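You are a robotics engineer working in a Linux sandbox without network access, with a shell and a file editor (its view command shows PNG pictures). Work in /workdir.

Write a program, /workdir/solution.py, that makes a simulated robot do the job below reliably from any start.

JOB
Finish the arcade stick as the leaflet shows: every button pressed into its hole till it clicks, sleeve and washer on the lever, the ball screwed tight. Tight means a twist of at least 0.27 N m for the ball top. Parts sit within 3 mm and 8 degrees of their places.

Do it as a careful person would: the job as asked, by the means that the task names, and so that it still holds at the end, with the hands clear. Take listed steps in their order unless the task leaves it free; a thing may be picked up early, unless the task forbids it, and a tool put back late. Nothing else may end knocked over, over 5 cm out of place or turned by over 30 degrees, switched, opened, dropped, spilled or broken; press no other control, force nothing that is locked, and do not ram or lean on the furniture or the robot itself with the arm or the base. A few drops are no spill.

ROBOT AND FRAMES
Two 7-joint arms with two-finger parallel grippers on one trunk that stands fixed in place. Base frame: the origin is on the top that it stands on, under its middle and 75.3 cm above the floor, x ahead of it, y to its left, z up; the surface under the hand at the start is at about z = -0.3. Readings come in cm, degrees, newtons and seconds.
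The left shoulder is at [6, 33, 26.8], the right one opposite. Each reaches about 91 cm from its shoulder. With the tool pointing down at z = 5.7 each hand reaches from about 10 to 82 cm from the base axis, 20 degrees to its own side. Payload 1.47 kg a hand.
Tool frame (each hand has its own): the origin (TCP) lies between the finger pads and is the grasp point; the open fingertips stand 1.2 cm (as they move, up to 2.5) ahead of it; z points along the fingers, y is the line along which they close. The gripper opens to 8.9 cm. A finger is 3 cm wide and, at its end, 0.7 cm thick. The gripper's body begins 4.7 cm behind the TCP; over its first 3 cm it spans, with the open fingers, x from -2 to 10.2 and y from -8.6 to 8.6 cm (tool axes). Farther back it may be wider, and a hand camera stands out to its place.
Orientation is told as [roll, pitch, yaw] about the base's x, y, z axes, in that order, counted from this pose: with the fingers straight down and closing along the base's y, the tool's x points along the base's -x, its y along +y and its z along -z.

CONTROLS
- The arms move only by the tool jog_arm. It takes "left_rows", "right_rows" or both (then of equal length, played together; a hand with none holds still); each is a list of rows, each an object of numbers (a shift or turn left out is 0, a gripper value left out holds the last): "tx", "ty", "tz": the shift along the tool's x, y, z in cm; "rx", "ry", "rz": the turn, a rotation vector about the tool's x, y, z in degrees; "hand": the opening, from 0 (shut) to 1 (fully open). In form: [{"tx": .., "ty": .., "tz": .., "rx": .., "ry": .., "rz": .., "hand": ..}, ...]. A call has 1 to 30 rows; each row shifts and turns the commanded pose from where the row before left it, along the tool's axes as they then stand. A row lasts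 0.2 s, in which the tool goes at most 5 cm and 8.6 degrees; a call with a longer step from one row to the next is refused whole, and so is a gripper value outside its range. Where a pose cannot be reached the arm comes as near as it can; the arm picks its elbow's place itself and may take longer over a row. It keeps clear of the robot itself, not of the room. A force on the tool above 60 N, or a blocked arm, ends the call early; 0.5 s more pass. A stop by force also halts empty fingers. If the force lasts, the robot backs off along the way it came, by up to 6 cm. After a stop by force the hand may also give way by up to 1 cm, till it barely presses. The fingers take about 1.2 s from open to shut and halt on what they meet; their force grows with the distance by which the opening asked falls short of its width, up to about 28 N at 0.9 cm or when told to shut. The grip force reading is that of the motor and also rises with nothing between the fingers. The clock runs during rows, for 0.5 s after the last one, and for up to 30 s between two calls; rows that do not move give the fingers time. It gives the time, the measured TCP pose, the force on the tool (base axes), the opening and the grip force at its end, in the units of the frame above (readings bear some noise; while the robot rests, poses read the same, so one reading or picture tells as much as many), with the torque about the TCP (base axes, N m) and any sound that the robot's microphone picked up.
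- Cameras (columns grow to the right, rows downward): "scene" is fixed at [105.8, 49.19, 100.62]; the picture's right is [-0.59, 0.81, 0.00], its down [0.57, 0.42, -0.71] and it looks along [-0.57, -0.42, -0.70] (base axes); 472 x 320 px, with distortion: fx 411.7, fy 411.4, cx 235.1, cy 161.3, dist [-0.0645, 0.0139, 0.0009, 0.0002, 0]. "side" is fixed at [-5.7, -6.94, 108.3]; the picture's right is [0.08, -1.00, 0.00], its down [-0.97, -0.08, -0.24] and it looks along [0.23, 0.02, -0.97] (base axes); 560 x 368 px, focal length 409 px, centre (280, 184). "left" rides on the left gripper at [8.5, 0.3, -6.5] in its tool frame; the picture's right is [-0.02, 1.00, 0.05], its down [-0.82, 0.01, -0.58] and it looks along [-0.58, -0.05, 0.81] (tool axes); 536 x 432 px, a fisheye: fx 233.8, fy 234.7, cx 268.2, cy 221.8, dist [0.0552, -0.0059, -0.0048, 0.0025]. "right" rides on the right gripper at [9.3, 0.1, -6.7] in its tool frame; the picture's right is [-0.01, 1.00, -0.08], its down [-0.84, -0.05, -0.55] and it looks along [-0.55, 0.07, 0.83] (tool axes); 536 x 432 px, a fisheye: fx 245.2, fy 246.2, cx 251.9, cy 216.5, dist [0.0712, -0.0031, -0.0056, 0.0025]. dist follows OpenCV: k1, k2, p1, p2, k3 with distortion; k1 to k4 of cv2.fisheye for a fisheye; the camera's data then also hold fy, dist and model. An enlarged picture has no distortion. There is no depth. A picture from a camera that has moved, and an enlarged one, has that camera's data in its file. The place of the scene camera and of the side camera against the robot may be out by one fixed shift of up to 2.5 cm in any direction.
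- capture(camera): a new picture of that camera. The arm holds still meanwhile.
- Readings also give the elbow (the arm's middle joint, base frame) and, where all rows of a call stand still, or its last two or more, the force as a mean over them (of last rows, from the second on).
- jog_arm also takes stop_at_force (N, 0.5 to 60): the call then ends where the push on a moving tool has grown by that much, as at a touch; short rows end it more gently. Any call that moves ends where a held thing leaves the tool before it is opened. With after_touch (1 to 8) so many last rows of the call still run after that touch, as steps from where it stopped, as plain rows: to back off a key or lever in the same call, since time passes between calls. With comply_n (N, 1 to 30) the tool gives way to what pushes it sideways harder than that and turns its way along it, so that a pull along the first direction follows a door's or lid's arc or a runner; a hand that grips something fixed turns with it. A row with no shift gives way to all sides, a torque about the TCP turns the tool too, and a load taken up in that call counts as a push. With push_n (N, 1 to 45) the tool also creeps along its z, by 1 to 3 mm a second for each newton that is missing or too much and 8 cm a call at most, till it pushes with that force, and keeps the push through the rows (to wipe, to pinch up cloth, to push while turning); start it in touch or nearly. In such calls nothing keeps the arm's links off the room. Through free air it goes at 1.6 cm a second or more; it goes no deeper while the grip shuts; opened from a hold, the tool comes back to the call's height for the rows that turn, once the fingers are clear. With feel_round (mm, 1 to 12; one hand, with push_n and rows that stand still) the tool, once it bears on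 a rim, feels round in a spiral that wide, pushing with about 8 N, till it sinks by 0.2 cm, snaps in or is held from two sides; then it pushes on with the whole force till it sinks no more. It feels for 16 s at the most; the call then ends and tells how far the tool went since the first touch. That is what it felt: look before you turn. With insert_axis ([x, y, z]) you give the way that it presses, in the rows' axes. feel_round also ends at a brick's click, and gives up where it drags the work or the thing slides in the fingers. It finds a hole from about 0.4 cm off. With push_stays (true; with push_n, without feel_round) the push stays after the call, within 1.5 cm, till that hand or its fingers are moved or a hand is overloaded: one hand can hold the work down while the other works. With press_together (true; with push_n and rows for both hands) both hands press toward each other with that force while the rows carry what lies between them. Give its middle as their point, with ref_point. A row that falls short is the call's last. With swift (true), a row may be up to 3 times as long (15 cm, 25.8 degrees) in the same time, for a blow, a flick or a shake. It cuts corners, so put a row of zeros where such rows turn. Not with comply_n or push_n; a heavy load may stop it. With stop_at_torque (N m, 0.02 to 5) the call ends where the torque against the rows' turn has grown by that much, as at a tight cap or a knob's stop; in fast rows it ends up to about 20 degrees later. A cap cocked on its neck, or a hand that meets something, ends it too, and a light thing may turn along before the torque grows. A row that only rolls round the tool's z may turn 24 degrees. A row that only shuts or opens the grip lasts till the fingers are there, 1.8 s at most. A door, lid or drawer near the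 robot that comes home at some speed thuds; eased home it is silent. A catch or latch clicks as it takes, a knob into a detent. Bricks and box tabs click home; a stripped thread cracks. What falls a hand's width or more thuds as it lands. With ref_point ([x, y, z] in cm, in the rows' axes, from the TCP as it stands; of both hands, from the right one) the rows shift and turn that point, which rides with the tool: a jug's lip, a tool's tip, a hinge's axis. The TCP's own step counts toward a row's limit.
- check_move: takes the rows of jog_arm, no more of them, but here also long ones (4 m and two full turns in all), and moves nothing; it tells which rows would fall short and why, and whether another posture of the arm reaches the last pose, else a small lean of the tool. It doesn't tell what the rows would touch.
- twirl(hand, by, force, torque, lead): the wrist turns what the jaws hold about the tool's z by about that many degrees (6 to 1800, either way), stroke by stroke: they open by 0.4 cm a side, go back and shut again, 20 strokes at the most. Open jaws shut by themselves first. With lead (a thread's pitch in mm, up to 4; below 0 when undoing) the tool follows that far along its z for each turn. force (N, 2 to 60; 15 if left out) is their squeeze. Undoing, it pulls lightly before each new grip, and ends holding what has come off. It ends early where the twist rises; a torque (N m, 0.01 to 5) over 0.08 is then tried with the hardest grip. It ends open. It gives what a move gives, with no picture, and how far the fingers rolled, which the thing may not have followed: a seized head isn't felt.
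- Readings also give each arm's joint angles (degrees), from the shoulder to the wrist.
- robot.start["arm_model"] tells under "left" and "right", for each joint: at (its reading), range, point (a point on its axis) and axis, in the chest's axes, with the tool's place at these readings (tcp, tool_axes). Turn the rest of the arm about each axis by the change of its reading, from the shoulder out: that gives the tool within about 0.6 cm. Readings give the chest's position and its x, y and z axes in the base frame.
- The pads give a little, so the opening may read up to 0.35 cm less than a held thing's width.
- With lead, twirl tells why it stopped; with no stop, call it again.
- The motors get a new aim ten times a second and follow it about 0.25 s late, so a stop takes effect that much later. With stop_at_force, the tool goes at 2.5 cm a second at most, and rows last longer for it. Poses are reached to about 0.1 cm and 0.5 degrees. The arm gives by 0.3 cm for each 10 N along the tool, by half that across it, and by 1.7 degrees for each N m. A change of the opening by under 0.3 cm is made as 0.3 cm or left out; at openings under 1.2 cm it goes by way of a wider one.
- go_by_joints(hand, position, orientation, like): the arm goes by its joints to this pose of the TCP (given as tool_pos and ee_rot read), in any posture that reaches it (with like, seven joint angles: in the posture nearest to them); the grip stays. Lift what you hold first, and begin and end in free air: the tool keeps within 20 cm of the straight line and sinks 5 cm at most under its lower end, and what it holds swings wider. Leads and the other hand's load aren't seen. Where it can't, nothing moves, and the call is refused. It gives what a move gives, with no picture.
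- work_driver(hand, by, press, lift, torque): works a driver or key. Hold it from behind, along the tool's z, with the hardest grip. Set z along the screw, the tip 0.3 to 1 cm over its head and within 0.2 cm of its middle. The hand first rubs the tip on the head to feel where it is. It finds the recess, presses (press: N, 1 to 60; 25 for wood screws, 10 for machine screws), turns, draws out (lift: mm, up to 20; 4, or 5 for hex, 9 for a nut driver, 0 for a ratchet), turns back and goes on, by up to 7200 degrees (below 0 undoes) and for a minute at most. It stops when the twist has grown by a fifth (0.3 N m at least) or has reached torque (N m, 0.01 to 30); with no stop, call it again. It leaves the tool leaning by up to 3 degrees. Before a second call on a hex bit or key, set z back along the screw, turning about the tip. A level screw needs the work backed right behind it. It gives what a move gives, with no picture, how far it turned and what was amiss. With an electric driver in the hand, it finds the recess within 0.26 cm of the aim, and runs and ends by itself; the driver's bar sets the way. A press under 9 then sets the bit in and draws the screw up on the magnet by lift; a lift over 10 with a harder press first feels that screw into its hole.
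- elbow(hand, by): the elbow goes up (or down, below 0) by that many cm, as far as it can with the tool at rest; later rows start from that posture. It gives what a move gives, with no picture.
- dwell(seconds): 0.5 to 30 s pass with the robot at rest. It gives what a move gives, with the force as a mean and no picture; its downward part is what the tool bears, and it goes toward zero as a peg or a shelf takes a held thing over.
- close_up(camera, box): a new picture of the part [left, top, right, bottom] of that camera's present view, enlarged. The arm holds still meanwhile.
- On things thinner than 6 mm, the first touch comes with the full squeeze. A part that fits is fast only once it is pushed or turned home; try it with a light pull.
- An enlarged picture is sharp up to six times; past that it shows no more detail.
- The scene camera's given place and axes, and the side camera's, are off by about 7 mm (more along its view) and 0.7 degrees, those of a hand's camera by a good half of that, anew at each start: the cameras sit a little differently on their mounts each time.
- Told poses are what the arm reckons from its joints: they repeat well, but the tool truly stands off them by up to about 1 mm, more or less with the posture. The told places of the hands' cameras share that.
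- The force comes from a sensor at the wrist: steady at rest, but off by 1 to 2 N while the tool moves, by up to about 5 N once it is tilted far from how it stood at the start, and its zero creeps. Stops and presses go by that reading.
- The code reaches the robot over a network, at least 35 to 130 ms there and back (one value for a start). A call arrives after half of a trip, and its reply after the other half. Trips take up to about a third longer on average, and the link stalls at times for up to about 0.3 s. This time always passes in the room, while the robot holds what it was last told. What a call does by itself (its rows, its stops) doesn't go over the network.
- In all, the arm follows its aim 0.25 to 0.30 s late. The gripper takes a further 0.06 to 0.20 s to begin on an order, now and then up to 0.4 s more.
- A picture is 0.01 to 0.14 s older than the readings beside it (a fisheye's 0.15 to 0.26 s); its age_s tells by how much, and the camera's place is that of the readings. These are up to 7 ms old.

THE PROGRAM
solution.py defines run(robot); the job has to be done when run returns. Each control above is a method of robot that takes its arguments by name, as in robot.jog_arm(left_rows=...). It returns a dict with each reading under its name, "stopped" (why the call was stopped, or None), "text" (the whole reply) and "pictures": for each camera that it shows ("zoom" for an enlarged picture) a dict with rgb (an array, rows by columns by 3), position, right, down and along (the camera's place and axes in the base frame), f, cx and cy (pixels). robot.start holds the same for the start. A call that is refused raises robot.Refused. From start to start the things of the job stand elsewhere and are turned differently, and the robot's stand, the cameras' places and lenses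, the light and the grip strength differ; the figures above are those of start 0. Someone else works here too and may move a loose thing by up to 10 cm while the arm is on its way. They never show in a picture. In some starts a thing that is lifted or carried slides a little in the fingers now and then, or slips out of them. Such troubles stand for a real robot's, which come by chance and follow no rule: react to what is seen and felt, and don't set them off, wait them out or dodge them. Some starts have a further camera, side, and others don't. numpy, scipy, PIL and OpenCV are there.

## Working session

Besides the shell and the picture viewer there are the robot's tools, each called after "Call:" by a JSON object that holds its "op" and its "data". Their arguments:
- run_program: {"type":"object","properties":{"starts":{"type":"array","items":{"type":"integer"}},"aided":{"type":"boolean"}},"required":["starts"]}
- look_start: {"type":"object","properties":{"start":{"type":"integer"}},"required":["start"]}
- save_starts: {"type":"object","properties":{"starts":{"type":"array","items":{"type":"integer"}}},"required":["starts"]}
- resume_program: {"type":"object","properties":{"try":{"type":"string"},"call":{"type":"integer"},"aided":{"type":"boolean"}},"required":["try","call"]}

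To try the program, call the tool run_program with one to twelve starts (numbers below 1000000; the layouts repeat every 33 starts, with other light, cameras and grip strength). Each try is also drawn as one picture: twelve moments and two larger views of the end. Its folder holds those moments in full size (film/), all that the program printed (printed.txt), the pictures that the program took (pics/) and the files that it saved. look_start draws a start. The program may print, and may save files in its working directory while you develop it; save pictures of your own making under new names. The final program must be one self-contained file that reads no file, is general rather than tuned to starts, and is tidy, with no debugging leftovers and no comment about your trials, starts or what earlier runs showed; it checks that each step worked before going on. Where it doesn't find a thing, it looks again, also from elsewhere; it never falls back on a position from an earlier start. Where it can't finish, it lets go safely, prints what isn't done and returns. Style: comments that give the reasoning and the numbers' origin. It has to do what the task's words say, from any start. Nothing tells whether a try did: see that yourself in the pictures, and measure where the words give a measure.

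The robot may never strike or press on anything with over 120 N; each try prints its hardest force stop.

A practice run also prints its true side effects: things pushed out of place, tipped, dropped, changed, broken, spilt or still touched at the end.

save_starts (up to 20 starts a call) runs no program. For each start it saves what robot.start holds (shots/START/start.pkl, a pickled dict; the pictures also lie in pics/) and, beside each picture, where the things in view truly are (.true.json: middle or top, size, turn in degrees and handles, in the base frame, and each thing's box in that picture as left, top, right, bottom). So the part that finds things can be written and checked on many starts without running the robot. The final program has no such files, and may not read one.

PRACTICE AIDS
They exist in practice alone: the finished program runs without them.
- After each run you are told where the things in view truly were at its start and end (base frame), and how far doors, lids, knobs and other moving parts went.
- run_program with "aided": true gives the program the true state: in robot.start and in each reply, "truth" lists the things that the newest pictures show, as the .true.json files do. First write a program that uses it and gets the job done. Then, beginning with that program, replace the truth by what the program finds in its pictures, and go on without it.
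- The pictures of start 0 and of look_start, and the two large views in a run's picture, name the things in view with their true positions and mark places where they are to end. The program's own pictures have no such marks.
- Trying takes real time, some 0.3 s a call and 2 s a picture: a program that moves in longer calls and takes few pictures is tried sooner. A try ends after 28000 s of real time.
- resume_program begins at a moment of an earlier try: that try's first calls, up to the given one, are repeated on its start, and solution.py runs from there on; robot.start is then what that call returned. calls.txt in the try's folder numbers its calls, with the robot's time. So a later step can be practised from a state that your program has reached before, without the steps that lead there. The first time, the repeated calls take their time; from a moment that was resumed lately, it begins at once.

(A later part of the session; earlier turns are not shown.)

```bash
cd /workdir; cat dev/src/a_core.py dev/src/b_arm.py
```

```text
"""Finishes the arcade stick: twelve buttons, the sleeve, the washer and the ball top.

Both hands first look at the bench from above.  The case's holes calibrate the hand cameras, the
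leaflet's view "from above" tells which colour goes where, and the parts are found by their
outlines.  Each part is then fetched, measured in the fingers, fitted and checked, in the order of
the leaflet's steps.

Lengths are in cm, angles in degrees, forces in N, all in the base frame unless a name says
otherwise.  A pose is a position and a matrix whose columns are the axes.
"""
import collections
import contextlib
import copy
import functools
import itertools
import re

import cv2
import numpy as np
from scipy import ndimage
from scipy.optimize import linear_sum_assignment
from scipy.signal import fftconvolve
from scipy.sparse.csgraph import dijkstra
from scipy.spatial import cKDTree
from scipy.spatial.transform import Rotation

# ------------------------------------------------------------------------------------ geometry

UP = np.array([0.0, 0.0, 1.0])
FINGERS_DOWN = np.diag([-1.0, 1.0, -1.0])  # the tool's axes at roll = pitch = yaw = 0


def norm(v):
    return np.linalg.norm(v, axis=-1)


def dot(a, b):
    return np.sum(a * b, axis=-1)


def unit(v):
    return v / (norm(v)[..., None] + 1e-12)


def across(v, axis):
    """The part of v that is square to the unit vector axis."""
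    return v - dot(v, axis)[..., None] * axis


def angle(a, b):
    return np.degrees(np.arccos(np.clip(dot(unit(a), unit(b)), -1, 1)))


def angle_about(axis, a, b):
    """The signed turn about the unit vector axis that takes a towards b."""
    return np.degrees(np.arctan2(dot(axis, np.cross(a, b)), dot(across(a, axis), b)))


def heading(degrees):
    a = np.radians(degrees)
    return np.stack([np.cos(a), np.sin(a), np.zeros_like(a)], axis=-1)


def turn(rotation_vector):
    flat = Rotation.from_rotvec(np.reshape(rotation_vector, (-1, 3)), degrees=True)
    return flat.as_matrix().reshape(np.shape(rotation_vector) + (3,))


def turn_vector(matrix):
    return Rotation.from_matrix(matrix).as_rotvec(degrees=True)


def axes_from(z, y):
    """Axes with the given z, and with y as near to the given one as that allows."""
    z = unit(z)
    y = unit(across(y, z))
    return np.stack(np.broadcast_arrays(np.cross(y, z), y, z), axis=-1)


def axes_along(z):
    """Some axes with the given z."""
    return axes_from(z, np.eye(3)[np.argmin(np.abs(z), axis=-1)])


def rotate(axes, v):
    return np.einsum('...ij,...j->...i', axes, v)
# ------------------------------------------------------------------------------------ the arms

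FULL_OPENING = 8.9
ROW_SHIFT, ROW_TURN = 4.5, 8.0  # a little under the 5 cm and 8.6 degrees that a row may take
REST = [{'tz': 0.0}] * 2        # the arm lags by 0.3 s; two idle rows let it settle fully

# The right arm as balls (link, x, y, z, radius), from the shoulder with all joints at zero,
# measured on pictures of the robot.  The left arm is its mirror image.
ARM_BALLS = np.array([
    (0, 0, 0, -26, 6.6), (0, 0, 0, -21, 5.8), (0, 0, 0, -16, 5.6), (1, 0, 0, -11, 5.4),
    (1, 0, 0, -6, 5.4), (1, 0, 1, -1, 5.4), (1, 0, 5, 0, 5), (2, 0, 8, 0, 5), (2, 0, 7, 6, 5),
    (2, 0, 4, 12, 5), (2, 0, 0, 18, 5), (3, 1, 0, 23, 5), (3, 5, 0, 29, 5), (4, 5, -8, 29, 5),
    (4, 2, -7, 35, 5), (4, -1.5, -3, 41, 4.6), (4, -2.5, 0, 46, 4.4), (5, -2.5, -3, 51, 4.4),
    (5, -2.5, -7, 57, 4), (5, -2.5, -7, 63.5, 4.6), (6, -2.5, 0, 63.5, 4.8), (6, -6, 0, 63.5, 4),
    (6, -10.1, 0, 64, 4.6), (6, -10.1, 0, 69, 4.2)])
COLUMN = 9  # so many of these balls make up the column and the shoulder's housing


def fingertip(opening):
    """How far the fingertips stand ahead of the TCP: they swing back as they open."""
    return np.interp(opening, [3.1, 4.9, 6.7, FULL_OPENING], [2.45, 2.28, 1.94, 1.2])


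def finger_balls(opening):
    """The pads (3.2 wide, 4 long, 0.6 thick) and the ribs behind them, as balls in tool axes."""
    y, tip = opening / 2, fingertip(opening)
    one = [(x, y + 0.3, tip - back, 0.33)
           for x in (-1.25, -0.42, 0.42, 1.25) for back in (0.33, 1.2, 2.3, 3.6)]
    one += [(0, y + 0.65, tip - back, 0.8) for back in (1.5, 2.6, 3.8)]
    return np.vstack([one, np.array(one) * (1, -1, 1, 1)])


FINGERS = len(finger_balls(0))


class Trouble(Exception):
    """A step did not work out; the message says what was seen or felt."""


class Arm:
    """One arm: its readings, its shape and kinematics, and its plain moves."""

    def __init__(self, robot, name, readings):
        self.robot, self.name, self.readings = robot, name, readings
        self.side = 1 if name == 'left' else -1
        self.lens_fix = np.zeros(6)  # the camera's true shift and turn against its told place
        self.hold = None  # the part in the fingers, posed in the tool's frame

        model = robot.start['arm_model'][name]
        chest_axes, chest = np.array(readings['chest axes']), np.array(readings['chest position'])
        self.limits = np.array(model['range'])
        self.points = np.array(model['point']) @ chest_axes + chest
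        self.shafts = unit(np.array(model['axis']) @ chest_axes)
        # Turn the told model back to all joints at zero, where the arm points straight up.
        turns, shifts = self.links(-np.array(model['at']))
        self.points = rotate(turns[:7], self.points) + shifts[:7]
        self.shafts = rotate(turns[:7], self.shafts)
        self.zero_tcp = turns[7] @ (model['tcp'] @ chest_axes + chest) + shifts[7]
        self.zero_axes = turns[7] @ (model['tool_axes'] @ chest_axes).T
        self.shoulder = self.points[0]
        # Joint 1 swings the shoulder's housing about, and the leaflet may stand within its sweep.
        # So it keeps to this range, which is widened once the leaflet has been seen.
        self.sweep = self.joints[[0, 0]]

        self.optics = robot.capture(camera=name)['pictures'][name]
        self.eye = (self.optics['position'] - self.position) @ self.axes
        self.eye_axes = np.array([self.optics[k] for k in ('right', 'down', 'along')]) @ self.axes
        # The free view runs from the picture's top to the fingertips; gaze is its middle.
        top = turn(53 * self.optics['cy'] / self.optics['fy'] * self.eye_axes[0]) @ self.eye_axes[2]
        self.gaze = unit(top + unit(fingertip(FULL_OPENING) * UP + (1.6, 0, 0) - self.eye))

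    @property
    def position(self):
        return np.array(self.readings[self.name + '_tool_pos'])

    @property
    def axes(self):
        told = Rotation.from_euler('xyz', self.readings[self.name + '_ee_rot'], degrees=True)
        return told.as_matrix() @ FINGERS_DOWN

    @property
    def joints(self):
        return np.array(self.readings[self.name + '_joint angles'])

    @property
    def opening(self):
        return self.readings[self.name + '_grip_width']

    @property
    def force(self):
        return np.array(self.readings[self.name + '_wrist_force'])

    @property
    def load(self):
        """The part in the fingers, posed in the base frame."""
        return self.hold.out_of(self.position, self.axes)

    @property
    def parked(self):
        """The posture that is folded up high and to its own side, out of the other arm's way."""
        first = np.clip(-65, *self.sweep)
        return np.array([first, -20, -65 - first, 55, 0, 130, 0])

    def links(self, joints):
        """The turn and shift of links 0 to 7 for one posture or for an array of them."""
        turns = [np.broadcast_to(np.eye(3), joints.shape[:-1] + (3, 3))]
        shifts = [np.zeros(joints.shape[:-1] + (3,))]
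        for i, (point, shaft) in enumerate(zip(self.points, self.shafts)):
            own = turn(joints[..., i, None] * shaft)
            shifts.append(shifts[-1] + rotate(turns[-1], point - own @ point))
            turns.append(turns[-1] @ own)
        return np.stack(turns, axis=-3), np.stack(shifts, axis=-2)

    def forward(self, joints):
        turns, shifts = self.links(joints)
        last = turns[..., 7, :, :]
        return last @ self.zero_tcp + shifts[..., 7, :], last @ self.zero_axes

    def inverse(self, position, axes):
        """Elbow-up postures for tool poses, and how far they are from any limit.

        Joint 3 is at zero unless joint 1 would leave its sweep.  The slack is in degrees, and
        below zero where a pose is out of reach.  The last joint's axis passes beside the wrist, on
        the side that the forearm points to, so the wrist's place and the forearm's direction are
        found from each other in turn.
        """
        def swung(radians, start, towards):
            return np.cos(radians)[..., None] * start + np.sin(radians)[..., None] * towards

        position, z = np.broadcast_arrays(position, axes[..., 2])
        upper, fore, hand = np.diff([*self.points[[0, 3, 5]], self.zero_tcp], axis=0)
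        a, b, signs = norm(upper), norm(fore), np.sign(self.shafts.sum(axis=1))
        aside = unit(across(position - self.shoulder, z))
        for _ in range(25):
            wrist = position - self.shoulder - hand[2] * z + hand[0] * aside
            span = np.clip(norm(wrist), abs(a - b) + 0.1, a + b - 0.1)
            at_shoulder = np.arccos((a * a + span * span - b * b) / (2 * a * span))
            at_wrist = np.arccos((b * b + span * span - a * a) / (2 * b * span))
            off_axis = at_shoulder + np.arctan2(upper[0], upper[2])  # of the wrist, from joint 3
            bend = off_axis + at_wrist - np.arctan2(fore[0], fore[2])
            first = np.clip(signs[0] * angle_about(UP, heading(0), wrist), *self.sweep) * signs[0]
            out, left = heading(first), heading(first + 90)
            third = np.arcsin(np.clip(dot(wrist, left) / (span * np.sin(off_axis)), -1, 1))
            lift = (np.arctan2(dot(wrist, out), wrist[..., 2])
                    - np.arctan2(np.sin(off_axis) * np.cos(third), np.cos(off_axis)))
            along, ahead = swung(lift, UP, out), swung(third, swung(lift, out, -UP), left)
            forearm = swung(bend, along, ahead)
            aside = unit(aside + unit(across(forearm, z)))
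        hinge = unit(np.cross(forearm, z))
        joints = signs * np.stack([
            first, *np.degrees([lift, third, bend]),
            angle_about(forearm, np.cross(along, ahead), hinge), angle(forearm, z),
            angle_about(z, hinge, axes @ self.zero_axes[1])], axis=-1)
        slack = np.minimum(joints - self.limits[:, 0], self.limits[:, 1] - joints).min(axis=-1)
        # A stretched elbow or wrist is singular, so these count as limits too.
        slack = np.min([slack, np.degrees(at_shoulder + at_wrist) - 12, angle(forearm, z) - 12,
                        80 - np.abs(joints[..., 2])], axis=0)
        reached = norm(self.forward(joints)[0] - position) < 0.3
        return joints, np.where(reached, slack, -1.0)

    def hand_balls(self, opening):
        """The fingers, their knuckles, the body and the camera, as balls in tool axes."""
        out = np.interp(opening, [0, 3.6, FULL_OPENING], [3.9, 5.6, 7.4])
        back = np.interp(opening, [0, 3.6, FULL_OPENING], [-4.3, -4.9, -6.8])
        root = np.array([0, opening / 2 + 1.0, fingertip(opening) - 4.9, 1.3])
        knuckle, hinge = np.array([0, out, back, 1.4]), np.array([0, 3.6, -9, 1.5])
        one = np.vstack([np.linspace(root, knuckle, 4), np.linspace(knuckle, hinge, 3)[1:],
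                         (root + (0, 1.3, -6, 1.5)) / 2,
                         (0.4, 2.8, -7.2, 2.8), (0, 2, -11, 3.7), (0, 1.5, -14, 3.9)])
        camera = np.append(self.eye - 1.3 * self.eye_axes[2], 2.1)
        middle = [(0.4, 0, -7, 2.7), (0, 0, -17, 5.2), (-4.2, 0, -9.5, 2), (-4.2, 0, -11, 2),
                  (4.5, 0, -11.3, 1.4), (6.6, 0, -10, 1.4), camera]
        return np.vstack([finger_balls(opening), one, one * (1, -1, 1, 1), middle])

    def arm_balls(self, joints):
        """The middles of ARM_BALLS in these postures."""
        turns, shifts = self.links(joints)
        link = ARM_BALLS[:, 0].astype(int)
        at_zero = self.shoulder + ARM_BALLS[:, 1:4] * (1, -self.side, 1)
        return rotate(turns[..., link, :, :], at_zero) + shifts[..., link, :]

    def balls(self, parked=False):
        """The whole arm and hand, as they stand now or when parked."""
        hand, joints = self.hand_balls(self.opening), self.parked if parked else self.joints
        position, axes = self.forward(joints) if parked else (self.position, self.axes)
        return np.vstack([np.c_[self.arm_balls(joints), ARM_BALLS[:, 4]],
                          np.c_[position + hand[:, :3] @ axes.T, hand[:, 3]]])

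    def call(self, control, **arguments):
        reply = getattr(self.robot, control)(**arguments)
        self.readings.update(reply)
        self.readings['clicks'] += bool(re.search('heard:.*(snap|click)', reply['text']))
        return reply

    def jog(self, rows, **options):
        """Plays rows, 30 to a call.  A stop that was not asked for is trouble."""
        for first in range(0, len(rows), 30):
            reply = self.call('jog_arm', **{self.name + '_rows': rows[first:first + 30]}, **options)
            if reply['stopped'] and not options:
                raise Trouble(f"the {self.name} arm stopped: {reply['stopped']}")
            if reply['stopped']:
                break
        return reply

    def rows_through(self, poses, pace=1.0):
        """Rows that lead from the present pose straight to each of the poses in turn."""
        rows, here, axes = [], self.position, self.axes
        for there, wanted in poses:
            shift, twist = there - here, turn_vector(axes.T @ wanted)
            count = int(max(norm(shift) / ROW_SHIFT, norm(twist) / ROW_TURN) / pace) + 1
            for _ in range(count):
                step = np.append(shift @ axes, twist) / count
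                rows.append(dict(zip(('tx', 'ty', 'tz', 'rx', 'ry', 'rz'), step.tolist())))
                axes = axes @ turn(twist / count)
            here = there
        return rows

    def follow(self, poses, pace=1.0, within=0.3):
        """Moves through free air.  Rows are relative, so what is left over is made up after."""
        position, axes = poses[-1]
        for _ in range(3):
            self.jog(self.rows_through(poses, pace) + REST)
            miss = norm(self.position - position)
            if miss < within and norm(turn_vector(axes.T @ self.axes)) < 1:
                return
            if miss > 3:
                break
            poses = poses[-1:]
        if miss > within:
            raise Trouble(f'the {self.name} hand fell {miss:.1f} cm short of its aim')

    def glide(self, position, axes=None, **options):
        self.follow([(position, self.axes if axes is None else axes)], **options)

    def swing(self, joints):
        """Goes by the joints to a posture; False if the robot refuses that."""
        position, axes = self.forward(joints)
        told = Rotation.from_matrix(axes @ FINGERS_DOWN).as_euler('xyz', degrees=True)
        try:
            reply = self.call('go_by_joints', hand=self.name, position=position.tolist(),
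                              orientation=told.tolist(), like=joints.tolist())
        except self.robot.Refused:
            return False
        if reply['stopped']:
            raise Trouble(f"the {self.name} arm stopped: {reply['stopped']}")
        return True

    def feel(self, shift, force, row=0.3):
        """Shifts slowly till the push has grown by force; True if it touched something."""
        rows = self.rows_through([(self.position + shift, self.axes)], row / ROW_SHIFT)
        return bool(self.jog(rows, stop_at_force=force)['stopped'])

    def push(self, forces, clicks):
        """Presses straight down ever harder, till more than so many clicks were heard; True if so.

        The arm yields in its joints, by about 0.05 cm a newton upwards and 0.012 outwards.  That
        would shove the work along, so the aim goes inwards as much, and gives way to what is left.
        """
        idle, total = self.force, np.zeros(3)
        inward = unit(across(self.shoulder - self.position, UP))
        for force in forces:
            load = self.force - idle
            shift = (force - load[2]) * (0.012 * inward - 0.05 * UP) + 0.015 * across(load, UP)
            self.jog(self.rows_through([(self.position + shift, self.axes)], 0.06))
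            total += shift
            _log('push', force, (self.force - idle) @ axes_from(UP, inward), total @ axes_from(UP, inward), self.position, round(norm(across(self.shoulder - self.position, UP))))  #dev
            if self.readings['clicks'] > clicks:
                break
        self.jog(self.rows_through([(self.position - total, self.axes)], 0.15))
        return self.readings['clicks'] > clicks

    def set_opening(self, opening):
        if abs(opening - self.opening) > 0.3:  # smaller changes aren't made as asked
            self.jog([{'hand': float(np.clip(opening / FULL_OPENING, 0, 1))}])
```

```bash
cd /workdir; cat dev/src/g_parts.py dev/src/j_plan.py
```

```text
# ------------------------------------------------------------------------------------ the parts


class Shape:
    """A kind of part.  All are round: profile is (radius, height) from the foot to the top.

    rings are edges within the silhouette: (radius, height, brighter side as for find_edges).
    waist is the height of its widest place, where the fingers take it.
    """

    def __init__(self, name, scale, profile, rings, waist):
        self.name, self.kind = name, name.split()[-1]
        self.two_way = len(profile) == 2  # a plain tube may go on with either end up
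        self.radii, heights = np.transpose(profile) * scale
        self.radius, self.height = self.radii.max(), heights[-1]
        self.heights = heights - self.height / 2
        self.waist = waist * scale - self.height / 2
        self.rings = [(r * scale, h * scale - self.height / 2, side) for r, h, side in rings]

    def depth(self, axis):
        """How far the lowest point lies under the middle."""
        cos = axis[..., 2, None]
        return np.max(self.radii * np.sqrt(np.abs(1 - cos * cos)) - self.heights * cos, axis=-1)

    def contains(self, points):
        bound = np.interp(points[..., 2], self.heights, self.radii, left=0, right=0)
        return norm(points[..., :2]) < bound - 0.004

    @functools.lru_cache(maxsize=4096)
    def outline(self, slant, distance):
        """Points, tangents and brighter sides, seen from slant degrees off the axis towards x."""
        def hoop(radius, height):
            return circle(height * 1.002 * UP, radius, int(np.pi * radius / spacing + 2) * 2)

        def unhidden(points, start):
            """Whether the lines of sight miss the part, from start in front of the points on."""
            lines = np.arange(start, 3.7, 0.05)[:, None, None] * unit(eye - points)
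            return ~self.contains(points + lines).any(axis=0)

        eye, spacing = distance * turn([0, slant, 0]) @ UP, self.radius / 15 + 0.06
        profile = list(zip(self.radii, self.heights))
        lines = [hoop(*corner) for corner in profile]
        for (r0, h0), (r1, h1) in itertools.pairwise(profile):
            # Between two hoops, the silhouette is the line where the sight grazes the cone.
            cos = (r0 + (eye[2] - h0) * (r1 - r0) / (h1 - h0)) / max(eye[0], 1e-6)
            for sign in (1, -1) if abs(cos) < 1 else ():
                spoke = heading(sign * np.degrees(np.arccos(cos)))
                a, b = r0 * spoke + h0 * UP, r1 * spoke + h1 * UP
                points = np.linspace(a, b, 2 * round(norm(b - a) / spacing) + 1)[1::2]
                lines.append((points, np.broadcast_to(unit(b - a), points.shape)))
        points, tangents = join(lines)
        tangents = tangents * np.sign(dot(np.cross(tangents, eye - points), points))[:, None]
        pieces = [(points, tangents, np.zeros(len(points)), unhidden(points, -3.625))]
        for radius, height, side in self.rings:
            if height * eye[2] > 0:  # it lies on the end that faces the eye
                points, tangents = hoop(radius, height)
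                pieces.append((points, tangents * np.sign(height), np.full(len(points), side),
                               unhidden(points, 0.125)))
        points, tangents, brighter, shown = join(pieces)
        return points[shown], tangents[shown], brighter[shown]

    def outline_from(self, sight, axis):
        """The outline round the part's middle, as an eye that far off sees it."""
        slant = round(float(angle(sight, axis)))
        points, tangents, brighter = self.outline(slant, 1.5 ** round(np.log(norm(sight)) / np.log(1.5)))
        frame = axes_from(axis, np.cross(axis, sight) + 1e-9)
        return points @ frame.T, tangents @ frame.T, brighter


FLANGE_HEIGHT = 1.84  # from a button's foot to the underside of its flange
BALL_RADIUS, BALL_CENTRE = 1.665, 1.515  # the centre's height over the flat that has the thread
# The tilt of a part on its side: a button rests on its flange and foot, the washer on some edge.
LYING = {'button': 84, 'sleeve': 90, 'washer': 20, 'ball': 57}


def kit_shapes(scale):
    def button(name, body, flange, cap):
        profile = [(body - 0.15, 0), (body, 0.15), (body, FLANGE_HEIGHT - 0.01),
                   (flange, FLANGE_HEIGHT), (flange, 1.98), (flange - 0.06, 2.05), (cap, 2.06),
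                   (cap, 2.35), (cap - 0.18, 2.49), (cap / 2, 2.53), (0.1, 2.55)]
        return Shape(name, scale, profile, [(cap + 0.04, 2.065, 1), (body - 0.15, 0, 0)], 1.92)

    def tube(name, outer, inner, height, brighter):
        rings = [(inner, 0, brighter), (inner, height, brighter)]
        return Shape(name, scale, [(outer, 0), (outer, height)], rings, height / 2)

    globe = [(BALL_RADIUS * sin, BALL_CENTRE - BALL_RADIUS * cos)
             for cos, sin, _ in heading(np.linspace(24.5, 176, 15))]
    shapes = [button('small button', 1.10, 1.275, 0.89), button('large button', 1.38, 1.56, 1.17),
              tube('sleeve', 0.61, 0.455, 2.24, 1), tube('washer', 1.79, 0.65, 0.15, -1),
              Shape('ball', scale, globe, [], BALL_CENTRE)]
    return {shape.name: shape for shape in shapes}


class Part:
    """A part's middle and the way that its top points."""

    def __init__(self, shape, middle, axis=UP, colour=None):
        self.shape, self.middle, self.axis, self.colour = shape, middle, axis, colour
        self.score = 0.0

    def out_of(self, position, axes):
        """The part in the outer frame, if it is posed in a frame that has this pose."""
        return Part(self.shape, position + axes @ self.middle, axes @ self.axis, self.colour)

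    def into(self, position, axes):
        return self.out_of(-position @ axes, axes.T)

    def turned_to(self, axis):
        """The part with another axis, turned about its waist."""
        middle = self.middle + self.shape.waist * (self.axis - axis)
        return Part(self.shape, middle, axis, self.colour)

    @property
    def tilt(self):
        return angle(self.axis, UP)

    @property
    def foot(self):
        return self.middle - self.shape.height / 2 * self.axis

    def solids(self):
        """Drums round the lower four fifths and round the rest, which may be narrower."""
        shape = self.shape
        top = shape.radii[shape.heights > 0.31 * shape.height].max()
        return [Drum(self.middle - 0.095 * shape.height * self.axis, self.axis, shape.radius, 0.81 * shape.height),
                Drum(self.middle, self.axis, top, shape.height)]

    def seen_colour(self, views):
        spots = [self.middle + 0.6 * self.shape.outline_from(view.eye - self.middle, self.axis)[0] for view in views]
        return median_colour(views, spots)

    def find_thread(self, views):
        """Turns a ball's axis to its dark threaded hole, if that shows; True if so."""
        ways = directions(np.arange(0, 150, 3), 3)
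        frames, centre = axes_along(ways), self.middle + self.shape.waist * self.axis
        # The hole is 0.2 of the flat's height in radius; one ring of samples lies in it, one round it.
        flat = norm(centre - self.foot)
        rings = [centre + flat * rotate(frames[:, None], circle(UP, r, 8)[0]) for r in (0.1, 0.33)]
        total = facing = 0
        for view in views:
            inside, outside = (view.colours(ring).max(axis=-1) for ring in rings)
            weight = (angle(ways, view.eye - centre) < 62) & view.shows(rings[1]).all(axis=1)
            total += weight * (1 - (inside.mean(axis=1) + 5) / (outside.min(axis=1) + 5))
            facing += weight
        darkness = total / (facing + 0.3)
        _log('thread', darkness.max(), ways[darkness.argmax()])  #dev
        if darkness.max() > 0.25:
            self.axis = -unit(np.maximum(darkness - 0.7 * darkness.max(), 0) @ ways)
            self.middle = centre - self.shape.waist * self.axis
        return darkness.max() > 0.25

    def fit(self, views, reaches, doubts=(0.5, 0.5, 0.5, 15, 15), axes=np.eye(3), floor=-np.inf):
        """Fits the pose to the views.  The score is the share of the outline that lies on edges.

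        doubts tell how far it may be off along the three axes, and turned about their x and y.
        What lies under the height floor is hidden.
        """
        drift, sideways = np.zeros(5), axes_from(self.axis, axes[:, 1] + 1e-6)[:, :2]
        if self.shape.kind == 'ball':  # its outline hardly tells its axis
            doubts = [*doubts[:3], 0.01, 0.01]
        for reach in reaches:
            equations = []
            for index, view in enumerate(views):
                spokes, tangents, brighter = self.shape.outline_from(view.eye - self.middle, self.axis)
                points = self.middle + spokes
                normals, offsets, weights = find_edges(view, points, tangents, reach, brighter)
                rows = np.hstack([normals @ axes, np.radians(np.cross(spokes, normals)) @ sideways])
                shown = view.shows(points) & (points[:, 2] > floor)
                equations.append((rows, offsets, weights * shown, shown, np.full(len(rows), index)))
            rows, offsets, weights, shown, source = join(equations)
            step = solve(rows, offsets, weights, reach / 3, doubts, drift)
            drift += step
            self.middle = self.middle + axes @ step[:3]
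            self.axis = turn(sideways @ step[3:]) @ self.axis
        # Each view's place is off by up to a mm or two, so each may shift the outline a little.
        shares = []
        for own in (source == index for index in range(len(views))):
            left = (offsets - rows @ step)[own]
            left -= rows[own, :3] @ solve(rows[own, :3], left, weights[own], 0.05, [0.05] * 3)
            shares.append(np.sum(weights[own] / (1 + (left / 0.04) ** 4)) / max(shown[own].sum(), 20))
        self.score = np.mean(np.sort(shares)[len(shares) // 4:])  # a quarter may be hidden
        return self.score


class Seat:
    """Where one part belongs.

    Heights are those of the part's foot over the panel: at mouth it meets the seat, at home it
    ends, and at any of releases, best first, it is in far enough to be let go.  It then drops to
    within play of home.
    """
    HEIGHTS = {'button': (0, -FLANGE_HEIGHT, (-0.7, -0.5), 1.4),
               'sleeve': (LEVER_HEIGHT, 0, (0.3, 1.2, 2.2), 0.35),
               'washer': (LEVER_HEIGHT, 0, (1.0, 1.7), 0.35),
               'ball': (LEVER_HEIGHT, 2.27, (2.7,), 0.7)}

    def __init__(self, name, case, shape, place, colour=None):
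        self.name, self.case, self.shape, self.place, self.colour = name, case, shape, place, colour
        self.mouth, self.home, self.releases, self.play = self.HEIGHTS[shape.kind]

    def pose(self, height):
        return Part(self.shape, self.case.at(self.place + height * UP) + self.shape.height / 2 * UP)

    def takes(self, hold):
        """Whether the part can be fitted in this hold.  The ball has to turn about the tool's z."""
        lean = 180 - hold.tilt
        if self.shape.kind == 'ball':
            return lean < 5 and abs(hold.middle[0]) < 0.25
        return lean < 33 or self.shape.kind != 'button'


def edge_field(view, plane):
    """The edges on a plane: the direction, doubled so that sides don't matter, and 0 to 1 for size."""
    slope = gradient(view.colours(plane) @ OPPONENT.astype(np.float32))
    pixels = min(norm(plane[0, 1] - plane[0, 0]) * view.detail(plane.mean(axis=(0, 1))), 2)
    doubled = np.sum(slope * slope, axis=-1)
    return doubled / (np.abs(doubled) + (1.6 * view.grain * pixels) ** 2) * view.shows(plane)


def round_spots(views, middle, half, heights):
    """Places that have edges all round them in every view, best first, and their scores.

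    Coloured parts score over 100, white ones 80, the sleeve 20 to 60.
    """
    step = 0.15
    offsets = grid(0, np.eye(3), (2.1, 2.1), step) @ (1, 1j, 0)
    places = np.array([grid(np.append(middle[:2], z), np.eye(3), half, 2 * step) for z in heights])
    total, seen = np.zeros(places.shape[:3] + (2,)), np.zeros(places.shape[:3] + (1,))
    level = np.mean(heights)
    for view in views:
        row, column = np.nonzero(view.shows(places[len(heights) // 2, ::4, ::4]))
        if len(row) < 9:
            continue
        window = np.s_[:, 4 * row.min():4 * row.max() + 2, 4 * column.min():4 * column.max() + 2]
        low, high = places[window][0, 0, 0, :2], places[window][0, -1, -1, :2]
        plane = grid(np.append((low + high) / 2, level), np.eye(3), (high - low) / 2 + 2.5, step)
        field, answers = edge_field(view, plane), []
        for inner, outer in ((0.4, 1.2), (1.1, 1.9)):
            # Round a part the edges face its middle.  A straight edge does so in part, but unlike
            # them it has a mean direction, which is taken off.
            ring = ((np.abs(offsets) > inner) & (np.abs(offsets) < outer)) / (np.abs(offsets) + step)
            facing = fftconvolve(field, ring * np.exp(-2j * np.angle(offsets)), 'same').real
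            answers.append(facing - 0.5 * np.abs(fftconvolve(field, ring, 'same')))
        rays = places[window] - view.eye
        onto = view.eye + rays * (level - view.eye[2]) / rays[..., 2:]
        shown = view.shows(places[window])[..., None]
        total[window] += shown * sample(np.dstack(answers), (onto - plane[0, 0])[..., :2] / step)
        seen[window] += shown
    score = np.max(total / (seen + 0.5), axis=-1)
    best = score.max(axis=0)
    row, column = np.nonzero((best == ndimage.maximum_filter(best, 7)) & (best > 10))
    order = np.argsort(-best[row, column])
    return places[score.argmax(axis=0)[row, column], row, column][order], best[row, column][order]


def directions(tilts, apart):
    """Unit vectors at these tilts from the vertical, about so many degrees apart."""
    rings = [(tilt, max(round(360 * np.sin(tilt) / apart), 1)) for tilt in np.radians(tilts)]
    return np.vstack([circle(np.cos(tilt) * UP, np.sin(tilt), count)[0] for tilt, count in rings])


class Spot:
    """The edges round one place in several views, to try poses of parts against."""
    STEP, HALF = 0.08, 56  # in cm and in pixels: room for the largest part at the farthest shift

    def __init__(self, views, place, roundness=0):
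        self.views, self.place, self.roundness = views, place, roundness
        self.frames = [axes_along(place - view.eye) for view in views]
        planes = [grid(place, frame, [self.STEP * self.HALF] * 2, self.STEP) for frame in self.frames]
        self.fields = [blur(edge_field(*pair), 1.2).astype(np.complex64).ravel() for pair in zip(views, planes)]

    def guesses(self, parts, shifts, count):
        """The best of these parts, each moved by the shift that suits it best."""
        shifts = np.reshape(shifts, (-1, 3))
        scores, stride = np.zeros((len(parts), len(shifts))), (1, 2 * self.HALF + 1)
        for view, frame, field in zip(self.views, self.frames, self.fields):
            moves = np.round(shifts @ frame[:, :2] / self.STEP + self.HALF).astype(int) @ stride
            for score, part in zip(scores, parts):
                spokes, tangents, _ = part.shape.outline_from(view.eye - self.place, part.axis)
                seen = (part.middle + spokes - view.eye) @ frame
                pixels = seen[:, :2] / seen[:, 2:] * norm(view.eye - self.place) / self.STEP
                wanted = -np.exp(-2j * np.angle(tangents @ frame @ (1, 1j, 0))).astype(np.complex64)
                found = field.take(moves[:, None] + np.round(pixels).astype(int) @ stride, mode='clip')
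                score += (found @ wanted).real / len(pixels)
        return [parts[i].out_of(shifts[scores[i].argmax()], np.eye(3))
                for i in np.argsort(-scores.max(axis=1))[:count]]
# ------------------------------------------------------------------------------------ grips
# A hold is a part's pose in the tool's frame.  The fingers close square to the part's axis, so
# holds differ only in the lean about the closing line and in where on the pads the part lies.

HOVER = 5.0  # the hand comes down and leaves by this much, which clears the lever's top
# How far behind the fingertips a part's waist may lie, best first.  A deep hold is the safer, but
# the fingertips have to stay over the table, and over the buttons next to a hole.
DEPTHS = {'button': (0.8, 0.45), 'sleeve': (0.4, 0.0), 'washer': (0.55, 0.3), 'ball': (0.9, 0.55)}

Aim = collections.namedtuple('Aim', 'cost arm hold target position axes way joints opening')
Aim.__doc__ = """A pose of the tool that has a hold at a target.  joints are those HOVER back along way."""


def nearest(aims):
    """The cheapest aim, counting the way there, or None."""
    def cost(aim):
        way = 0 if is_over(aim) else 0.5 + np.abs(aim.joints - aim.arm.joints).max() / 90
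        return aim.cost + way + norm(aim.position - aim.arm.position) / 20

    return min(aims, key=cost, default=None)


def is_over(aim, shift=2.5, twist=25):
    """Whether the hand hovers so near to an aim that it can glide straight down to it."""
    return (norm(aim.position + HOVER * aim.way - aim.arm.position) < shift
            and norm(turn_vector(aim.arm.axes.T @ aim.axes)) < twist)


def lean_cost(degrees):
    return degrees / 12 + (degrees / 27) ** 2


@functools.cache
def holds(shape):
    """All holds of a shape, each with a cost for lying off the best place on the pads."""
    found = []
    for lean in np.arange(-180, 180, 7.5):
        axis = turn([0, lean, 0]) @ -UP
        for (rank, depth), aside in itertools.product(enumerate(DEPTHS[shape.kind]), (0, 0.7, -0.7)):
            waist = np.array([aside, 0, fingertip(2 * shape.radius) - depth])
            if depth > 0 or abs(axis[2]) > 0.6:  # level with the tips, half of it must reach inside
                found.append((rank + 2 * abs(aside), Part(shape, waist - shape.waist * axis, axis)))
    return found


class Planner:
    """Chooses the arm, the hold and the tool's poses that take a part where it has to go."""

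    def __init__(self, bench):
        self.bench, self.room = bench, bench.room

    def aims(self, arm, hold, target, moving=None):
        """The free poses of the tool, round the target's axis, that have the hold there."""
        spins = heading(np.arange(0, 360, 10.0)) @ axes_from(target.axis, UP + 1e-6 * heading(0)).T
        axes = axes_from(target.axis, spins) @ axes_from(hold.axis, heading(90)).T
        position, way = target.middle - axes @ hold.middle, unit(across(UP, spins))
        lean = angle(axes[..., 2], -UP)
        axes, position, way, lean = (a[(lean < 95) & (way[:, 2] > 0.7)] for a in (axes, position, way, lean))
        if not len(axes):
            return []
        joints, slack = arm.inverse(position + np.array([0, 1.5, HOVER])[:, None, None] * way, axes)
        slack = np.where(np.ptp(joints, axis=0).max(axis=1) < 40, slack.min(axis=0), -1)
        cost, found = lean_cost(lean) + np.maximum(25 - slack, 0) / 8, []
        # The fingers stand 0.6 cm off each side, or half of that where there is no more room.
        left = np.flatnonzero(slack > 6)
        for extra, opening in enumerate(2 * hold.shape.radius + np.array([1.2, 0.6]) if hold.shape else [0]):
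            if not len(left):
                break
            of_hand, of_arm = self.room.gaps(arm, joints[:, left].reshape(-1, 7), arm.hand_balls(opening),
                                             (moving, *self.room.arms))
            fingers, body = (gaps.reshape(3, len(left), -1).min(axis=(0, 2))
                             for gaps in (of_hand[:, :FINGERS], np.c_[of_hand[:, FINGERS:], of_arm]))
            tight = extra + 5 * np.maximum(0.5 - fingers, 0) + 2 * np.maximum(2 - body, 0)
            free = (fingers > 0.12) & (body > 0.4)
            found += [Aim(cost[i] + more, arm, hold, target, position[i], axes[i], way[i], joints[2, i], opening)
                      for i, more in zip(left[free], tight[free])]
            left = left[(fingers < 0.35) & (fingers > -0.2) & (body > 0.1)]
        return found

    def picks(self, arm, hold, part, moving):
        ends = [part, Part(part.shape, part.middle, -part.axis)][:1 + part.shape.two_way]
        return [aim for end in ends for aim in self.aims(arm, hold, end, moving)]

    def places(self, arm, hold, goal, moving=None):
        """The aims that bring a hold to a goal, which is a seat or a pose to rest in."""
        if isinstance(goal, Part):
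            return self.aims(arm, hold, goal, moving)
        for rank, height in enumerate(goal.releases if goal.takes(hold) else ()):
            aims = self.aims(arm, hold, goal.pose(height), moving)
            if aims:  # with the camera over the case, it sees most of the panel
                inward = self.bench.case.middle - goal.pose(0).foot
                return [aim._replace(cost=aim.cost + 1.5 * rank + angle(aim.axes[:, 0], inward) / 70)
                        for aim in aims]
        return []

    def presses(self, arm, point, leans):
        """The aims that have the shut fingertips 0.5 cm over a point.

        They lean about the tool's x, which keeps the tips' edge level.
        """
        tips = [Part(None, fingertip(0) * UP, turn([lean, 0, 0]) @ -UP) for lean in leans]
        return [aim for tip in tips for aim in self.aims(arm, tip, Part(None, point + 0.5 * UP))]

    def rests(self, shape, tilt, moving=None):
        """Poses in which a part can be put down, at the freest spots of the mat."""
        mat, case = self.bench.mat, self.bench.case
        spots = grid(np.append(mat.middle[:2], case.foot), mat.axes, mat.half - 4, 1).reshape(-1, 3)
        free = self.room.distance(spots + 2 * UP, (moving, mat), floor=False)
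        reach = np.array([norm(across(spots - arm.shoulder, UP)) for arm in self.room.arms])
        # Each arm works best from 30 to 60 cm out; spots are sought for each, and for both.
        strain = np.maximum(np.abs(reach - 45) - 15, 0) / 3
        merits = np.minimum(free, 8) + np.minimum(mat.inset(spots), 8) / 2 - [strain.max(axis=0), *strain]
        merits[:, free < shape.radius + 1.5] = -np.inf
        found = []
        for merit in [*merits] * 2:
            if np.isfinite(merit.max()):
                spot = spots[merit.argmax()]
                merits[:, norm(spots - spot) < 7] = -np.inf
                found += [Part(shape, spot + shape.depth(axis) * UP, axis)
                          for axis in directions([tilt], 45)]
        return found

    def transfer(self, part, goal, moving, picks):
        """The pick of the cheapest way to take a part to a goal in one hold, or None."""
        tilts = np.array([part.tilt, getattr(goal, 'tilt', 0)])
        best, least = None, np.inf
        bounds = [(cost + lean_cost(np.abs(180 - hold.tilt - tilts)).sum(), cost, hold)
                  for cost, hold in holds(part.shape) if np.abs(180 - hold.tilt - tilts).max() < 95]
        for bound, cost, hold in sorted(bounds, key=lambda item: item[0]):
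            if bound > least - 1.5:  # what little is left to gain isn't worth the search
                break
            for arm in self.room.arms:
                ends = picks(arm, hold) and self.places(arm, hold, goal, moving)
                for pick in ends and picks(arm, hold):
                    total = cost + pick.cost + np.abs(pick.joints - arm.joints).max() / 180
                    total += min(end.cost + np.abs(end.joints - pick.joints).max() / 120 for end in ends)
                    if total < least:
                        best, least = pick, total
        return best

    def plan(self, part, seat, moving, stops=2):
        """The first pick on a part's way to its seat, and where that takes it; or None.

        A part that lies badly, or out of reach of the arms that reach the seat, is put down on the
        way: upright if that can be done, else first on its side.
        """
        picks = functools.cache(lambda arm, hold: self.picks(arm, hold, part, moving))
        pick = self.transfer(part, seat, moving, picks)
        if pick:
            return pick, seat
        for more, tilt in enumerate((0, LYING[part.shape.kind])[:stops]):
            for rest in self.rests(part.shape, tilt, moving):
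                pick = self.transfer(part, rest, moving, picks)
                if pick and self.plan(rest, seat, moving, more):
                    return pick, rest
        return None
```

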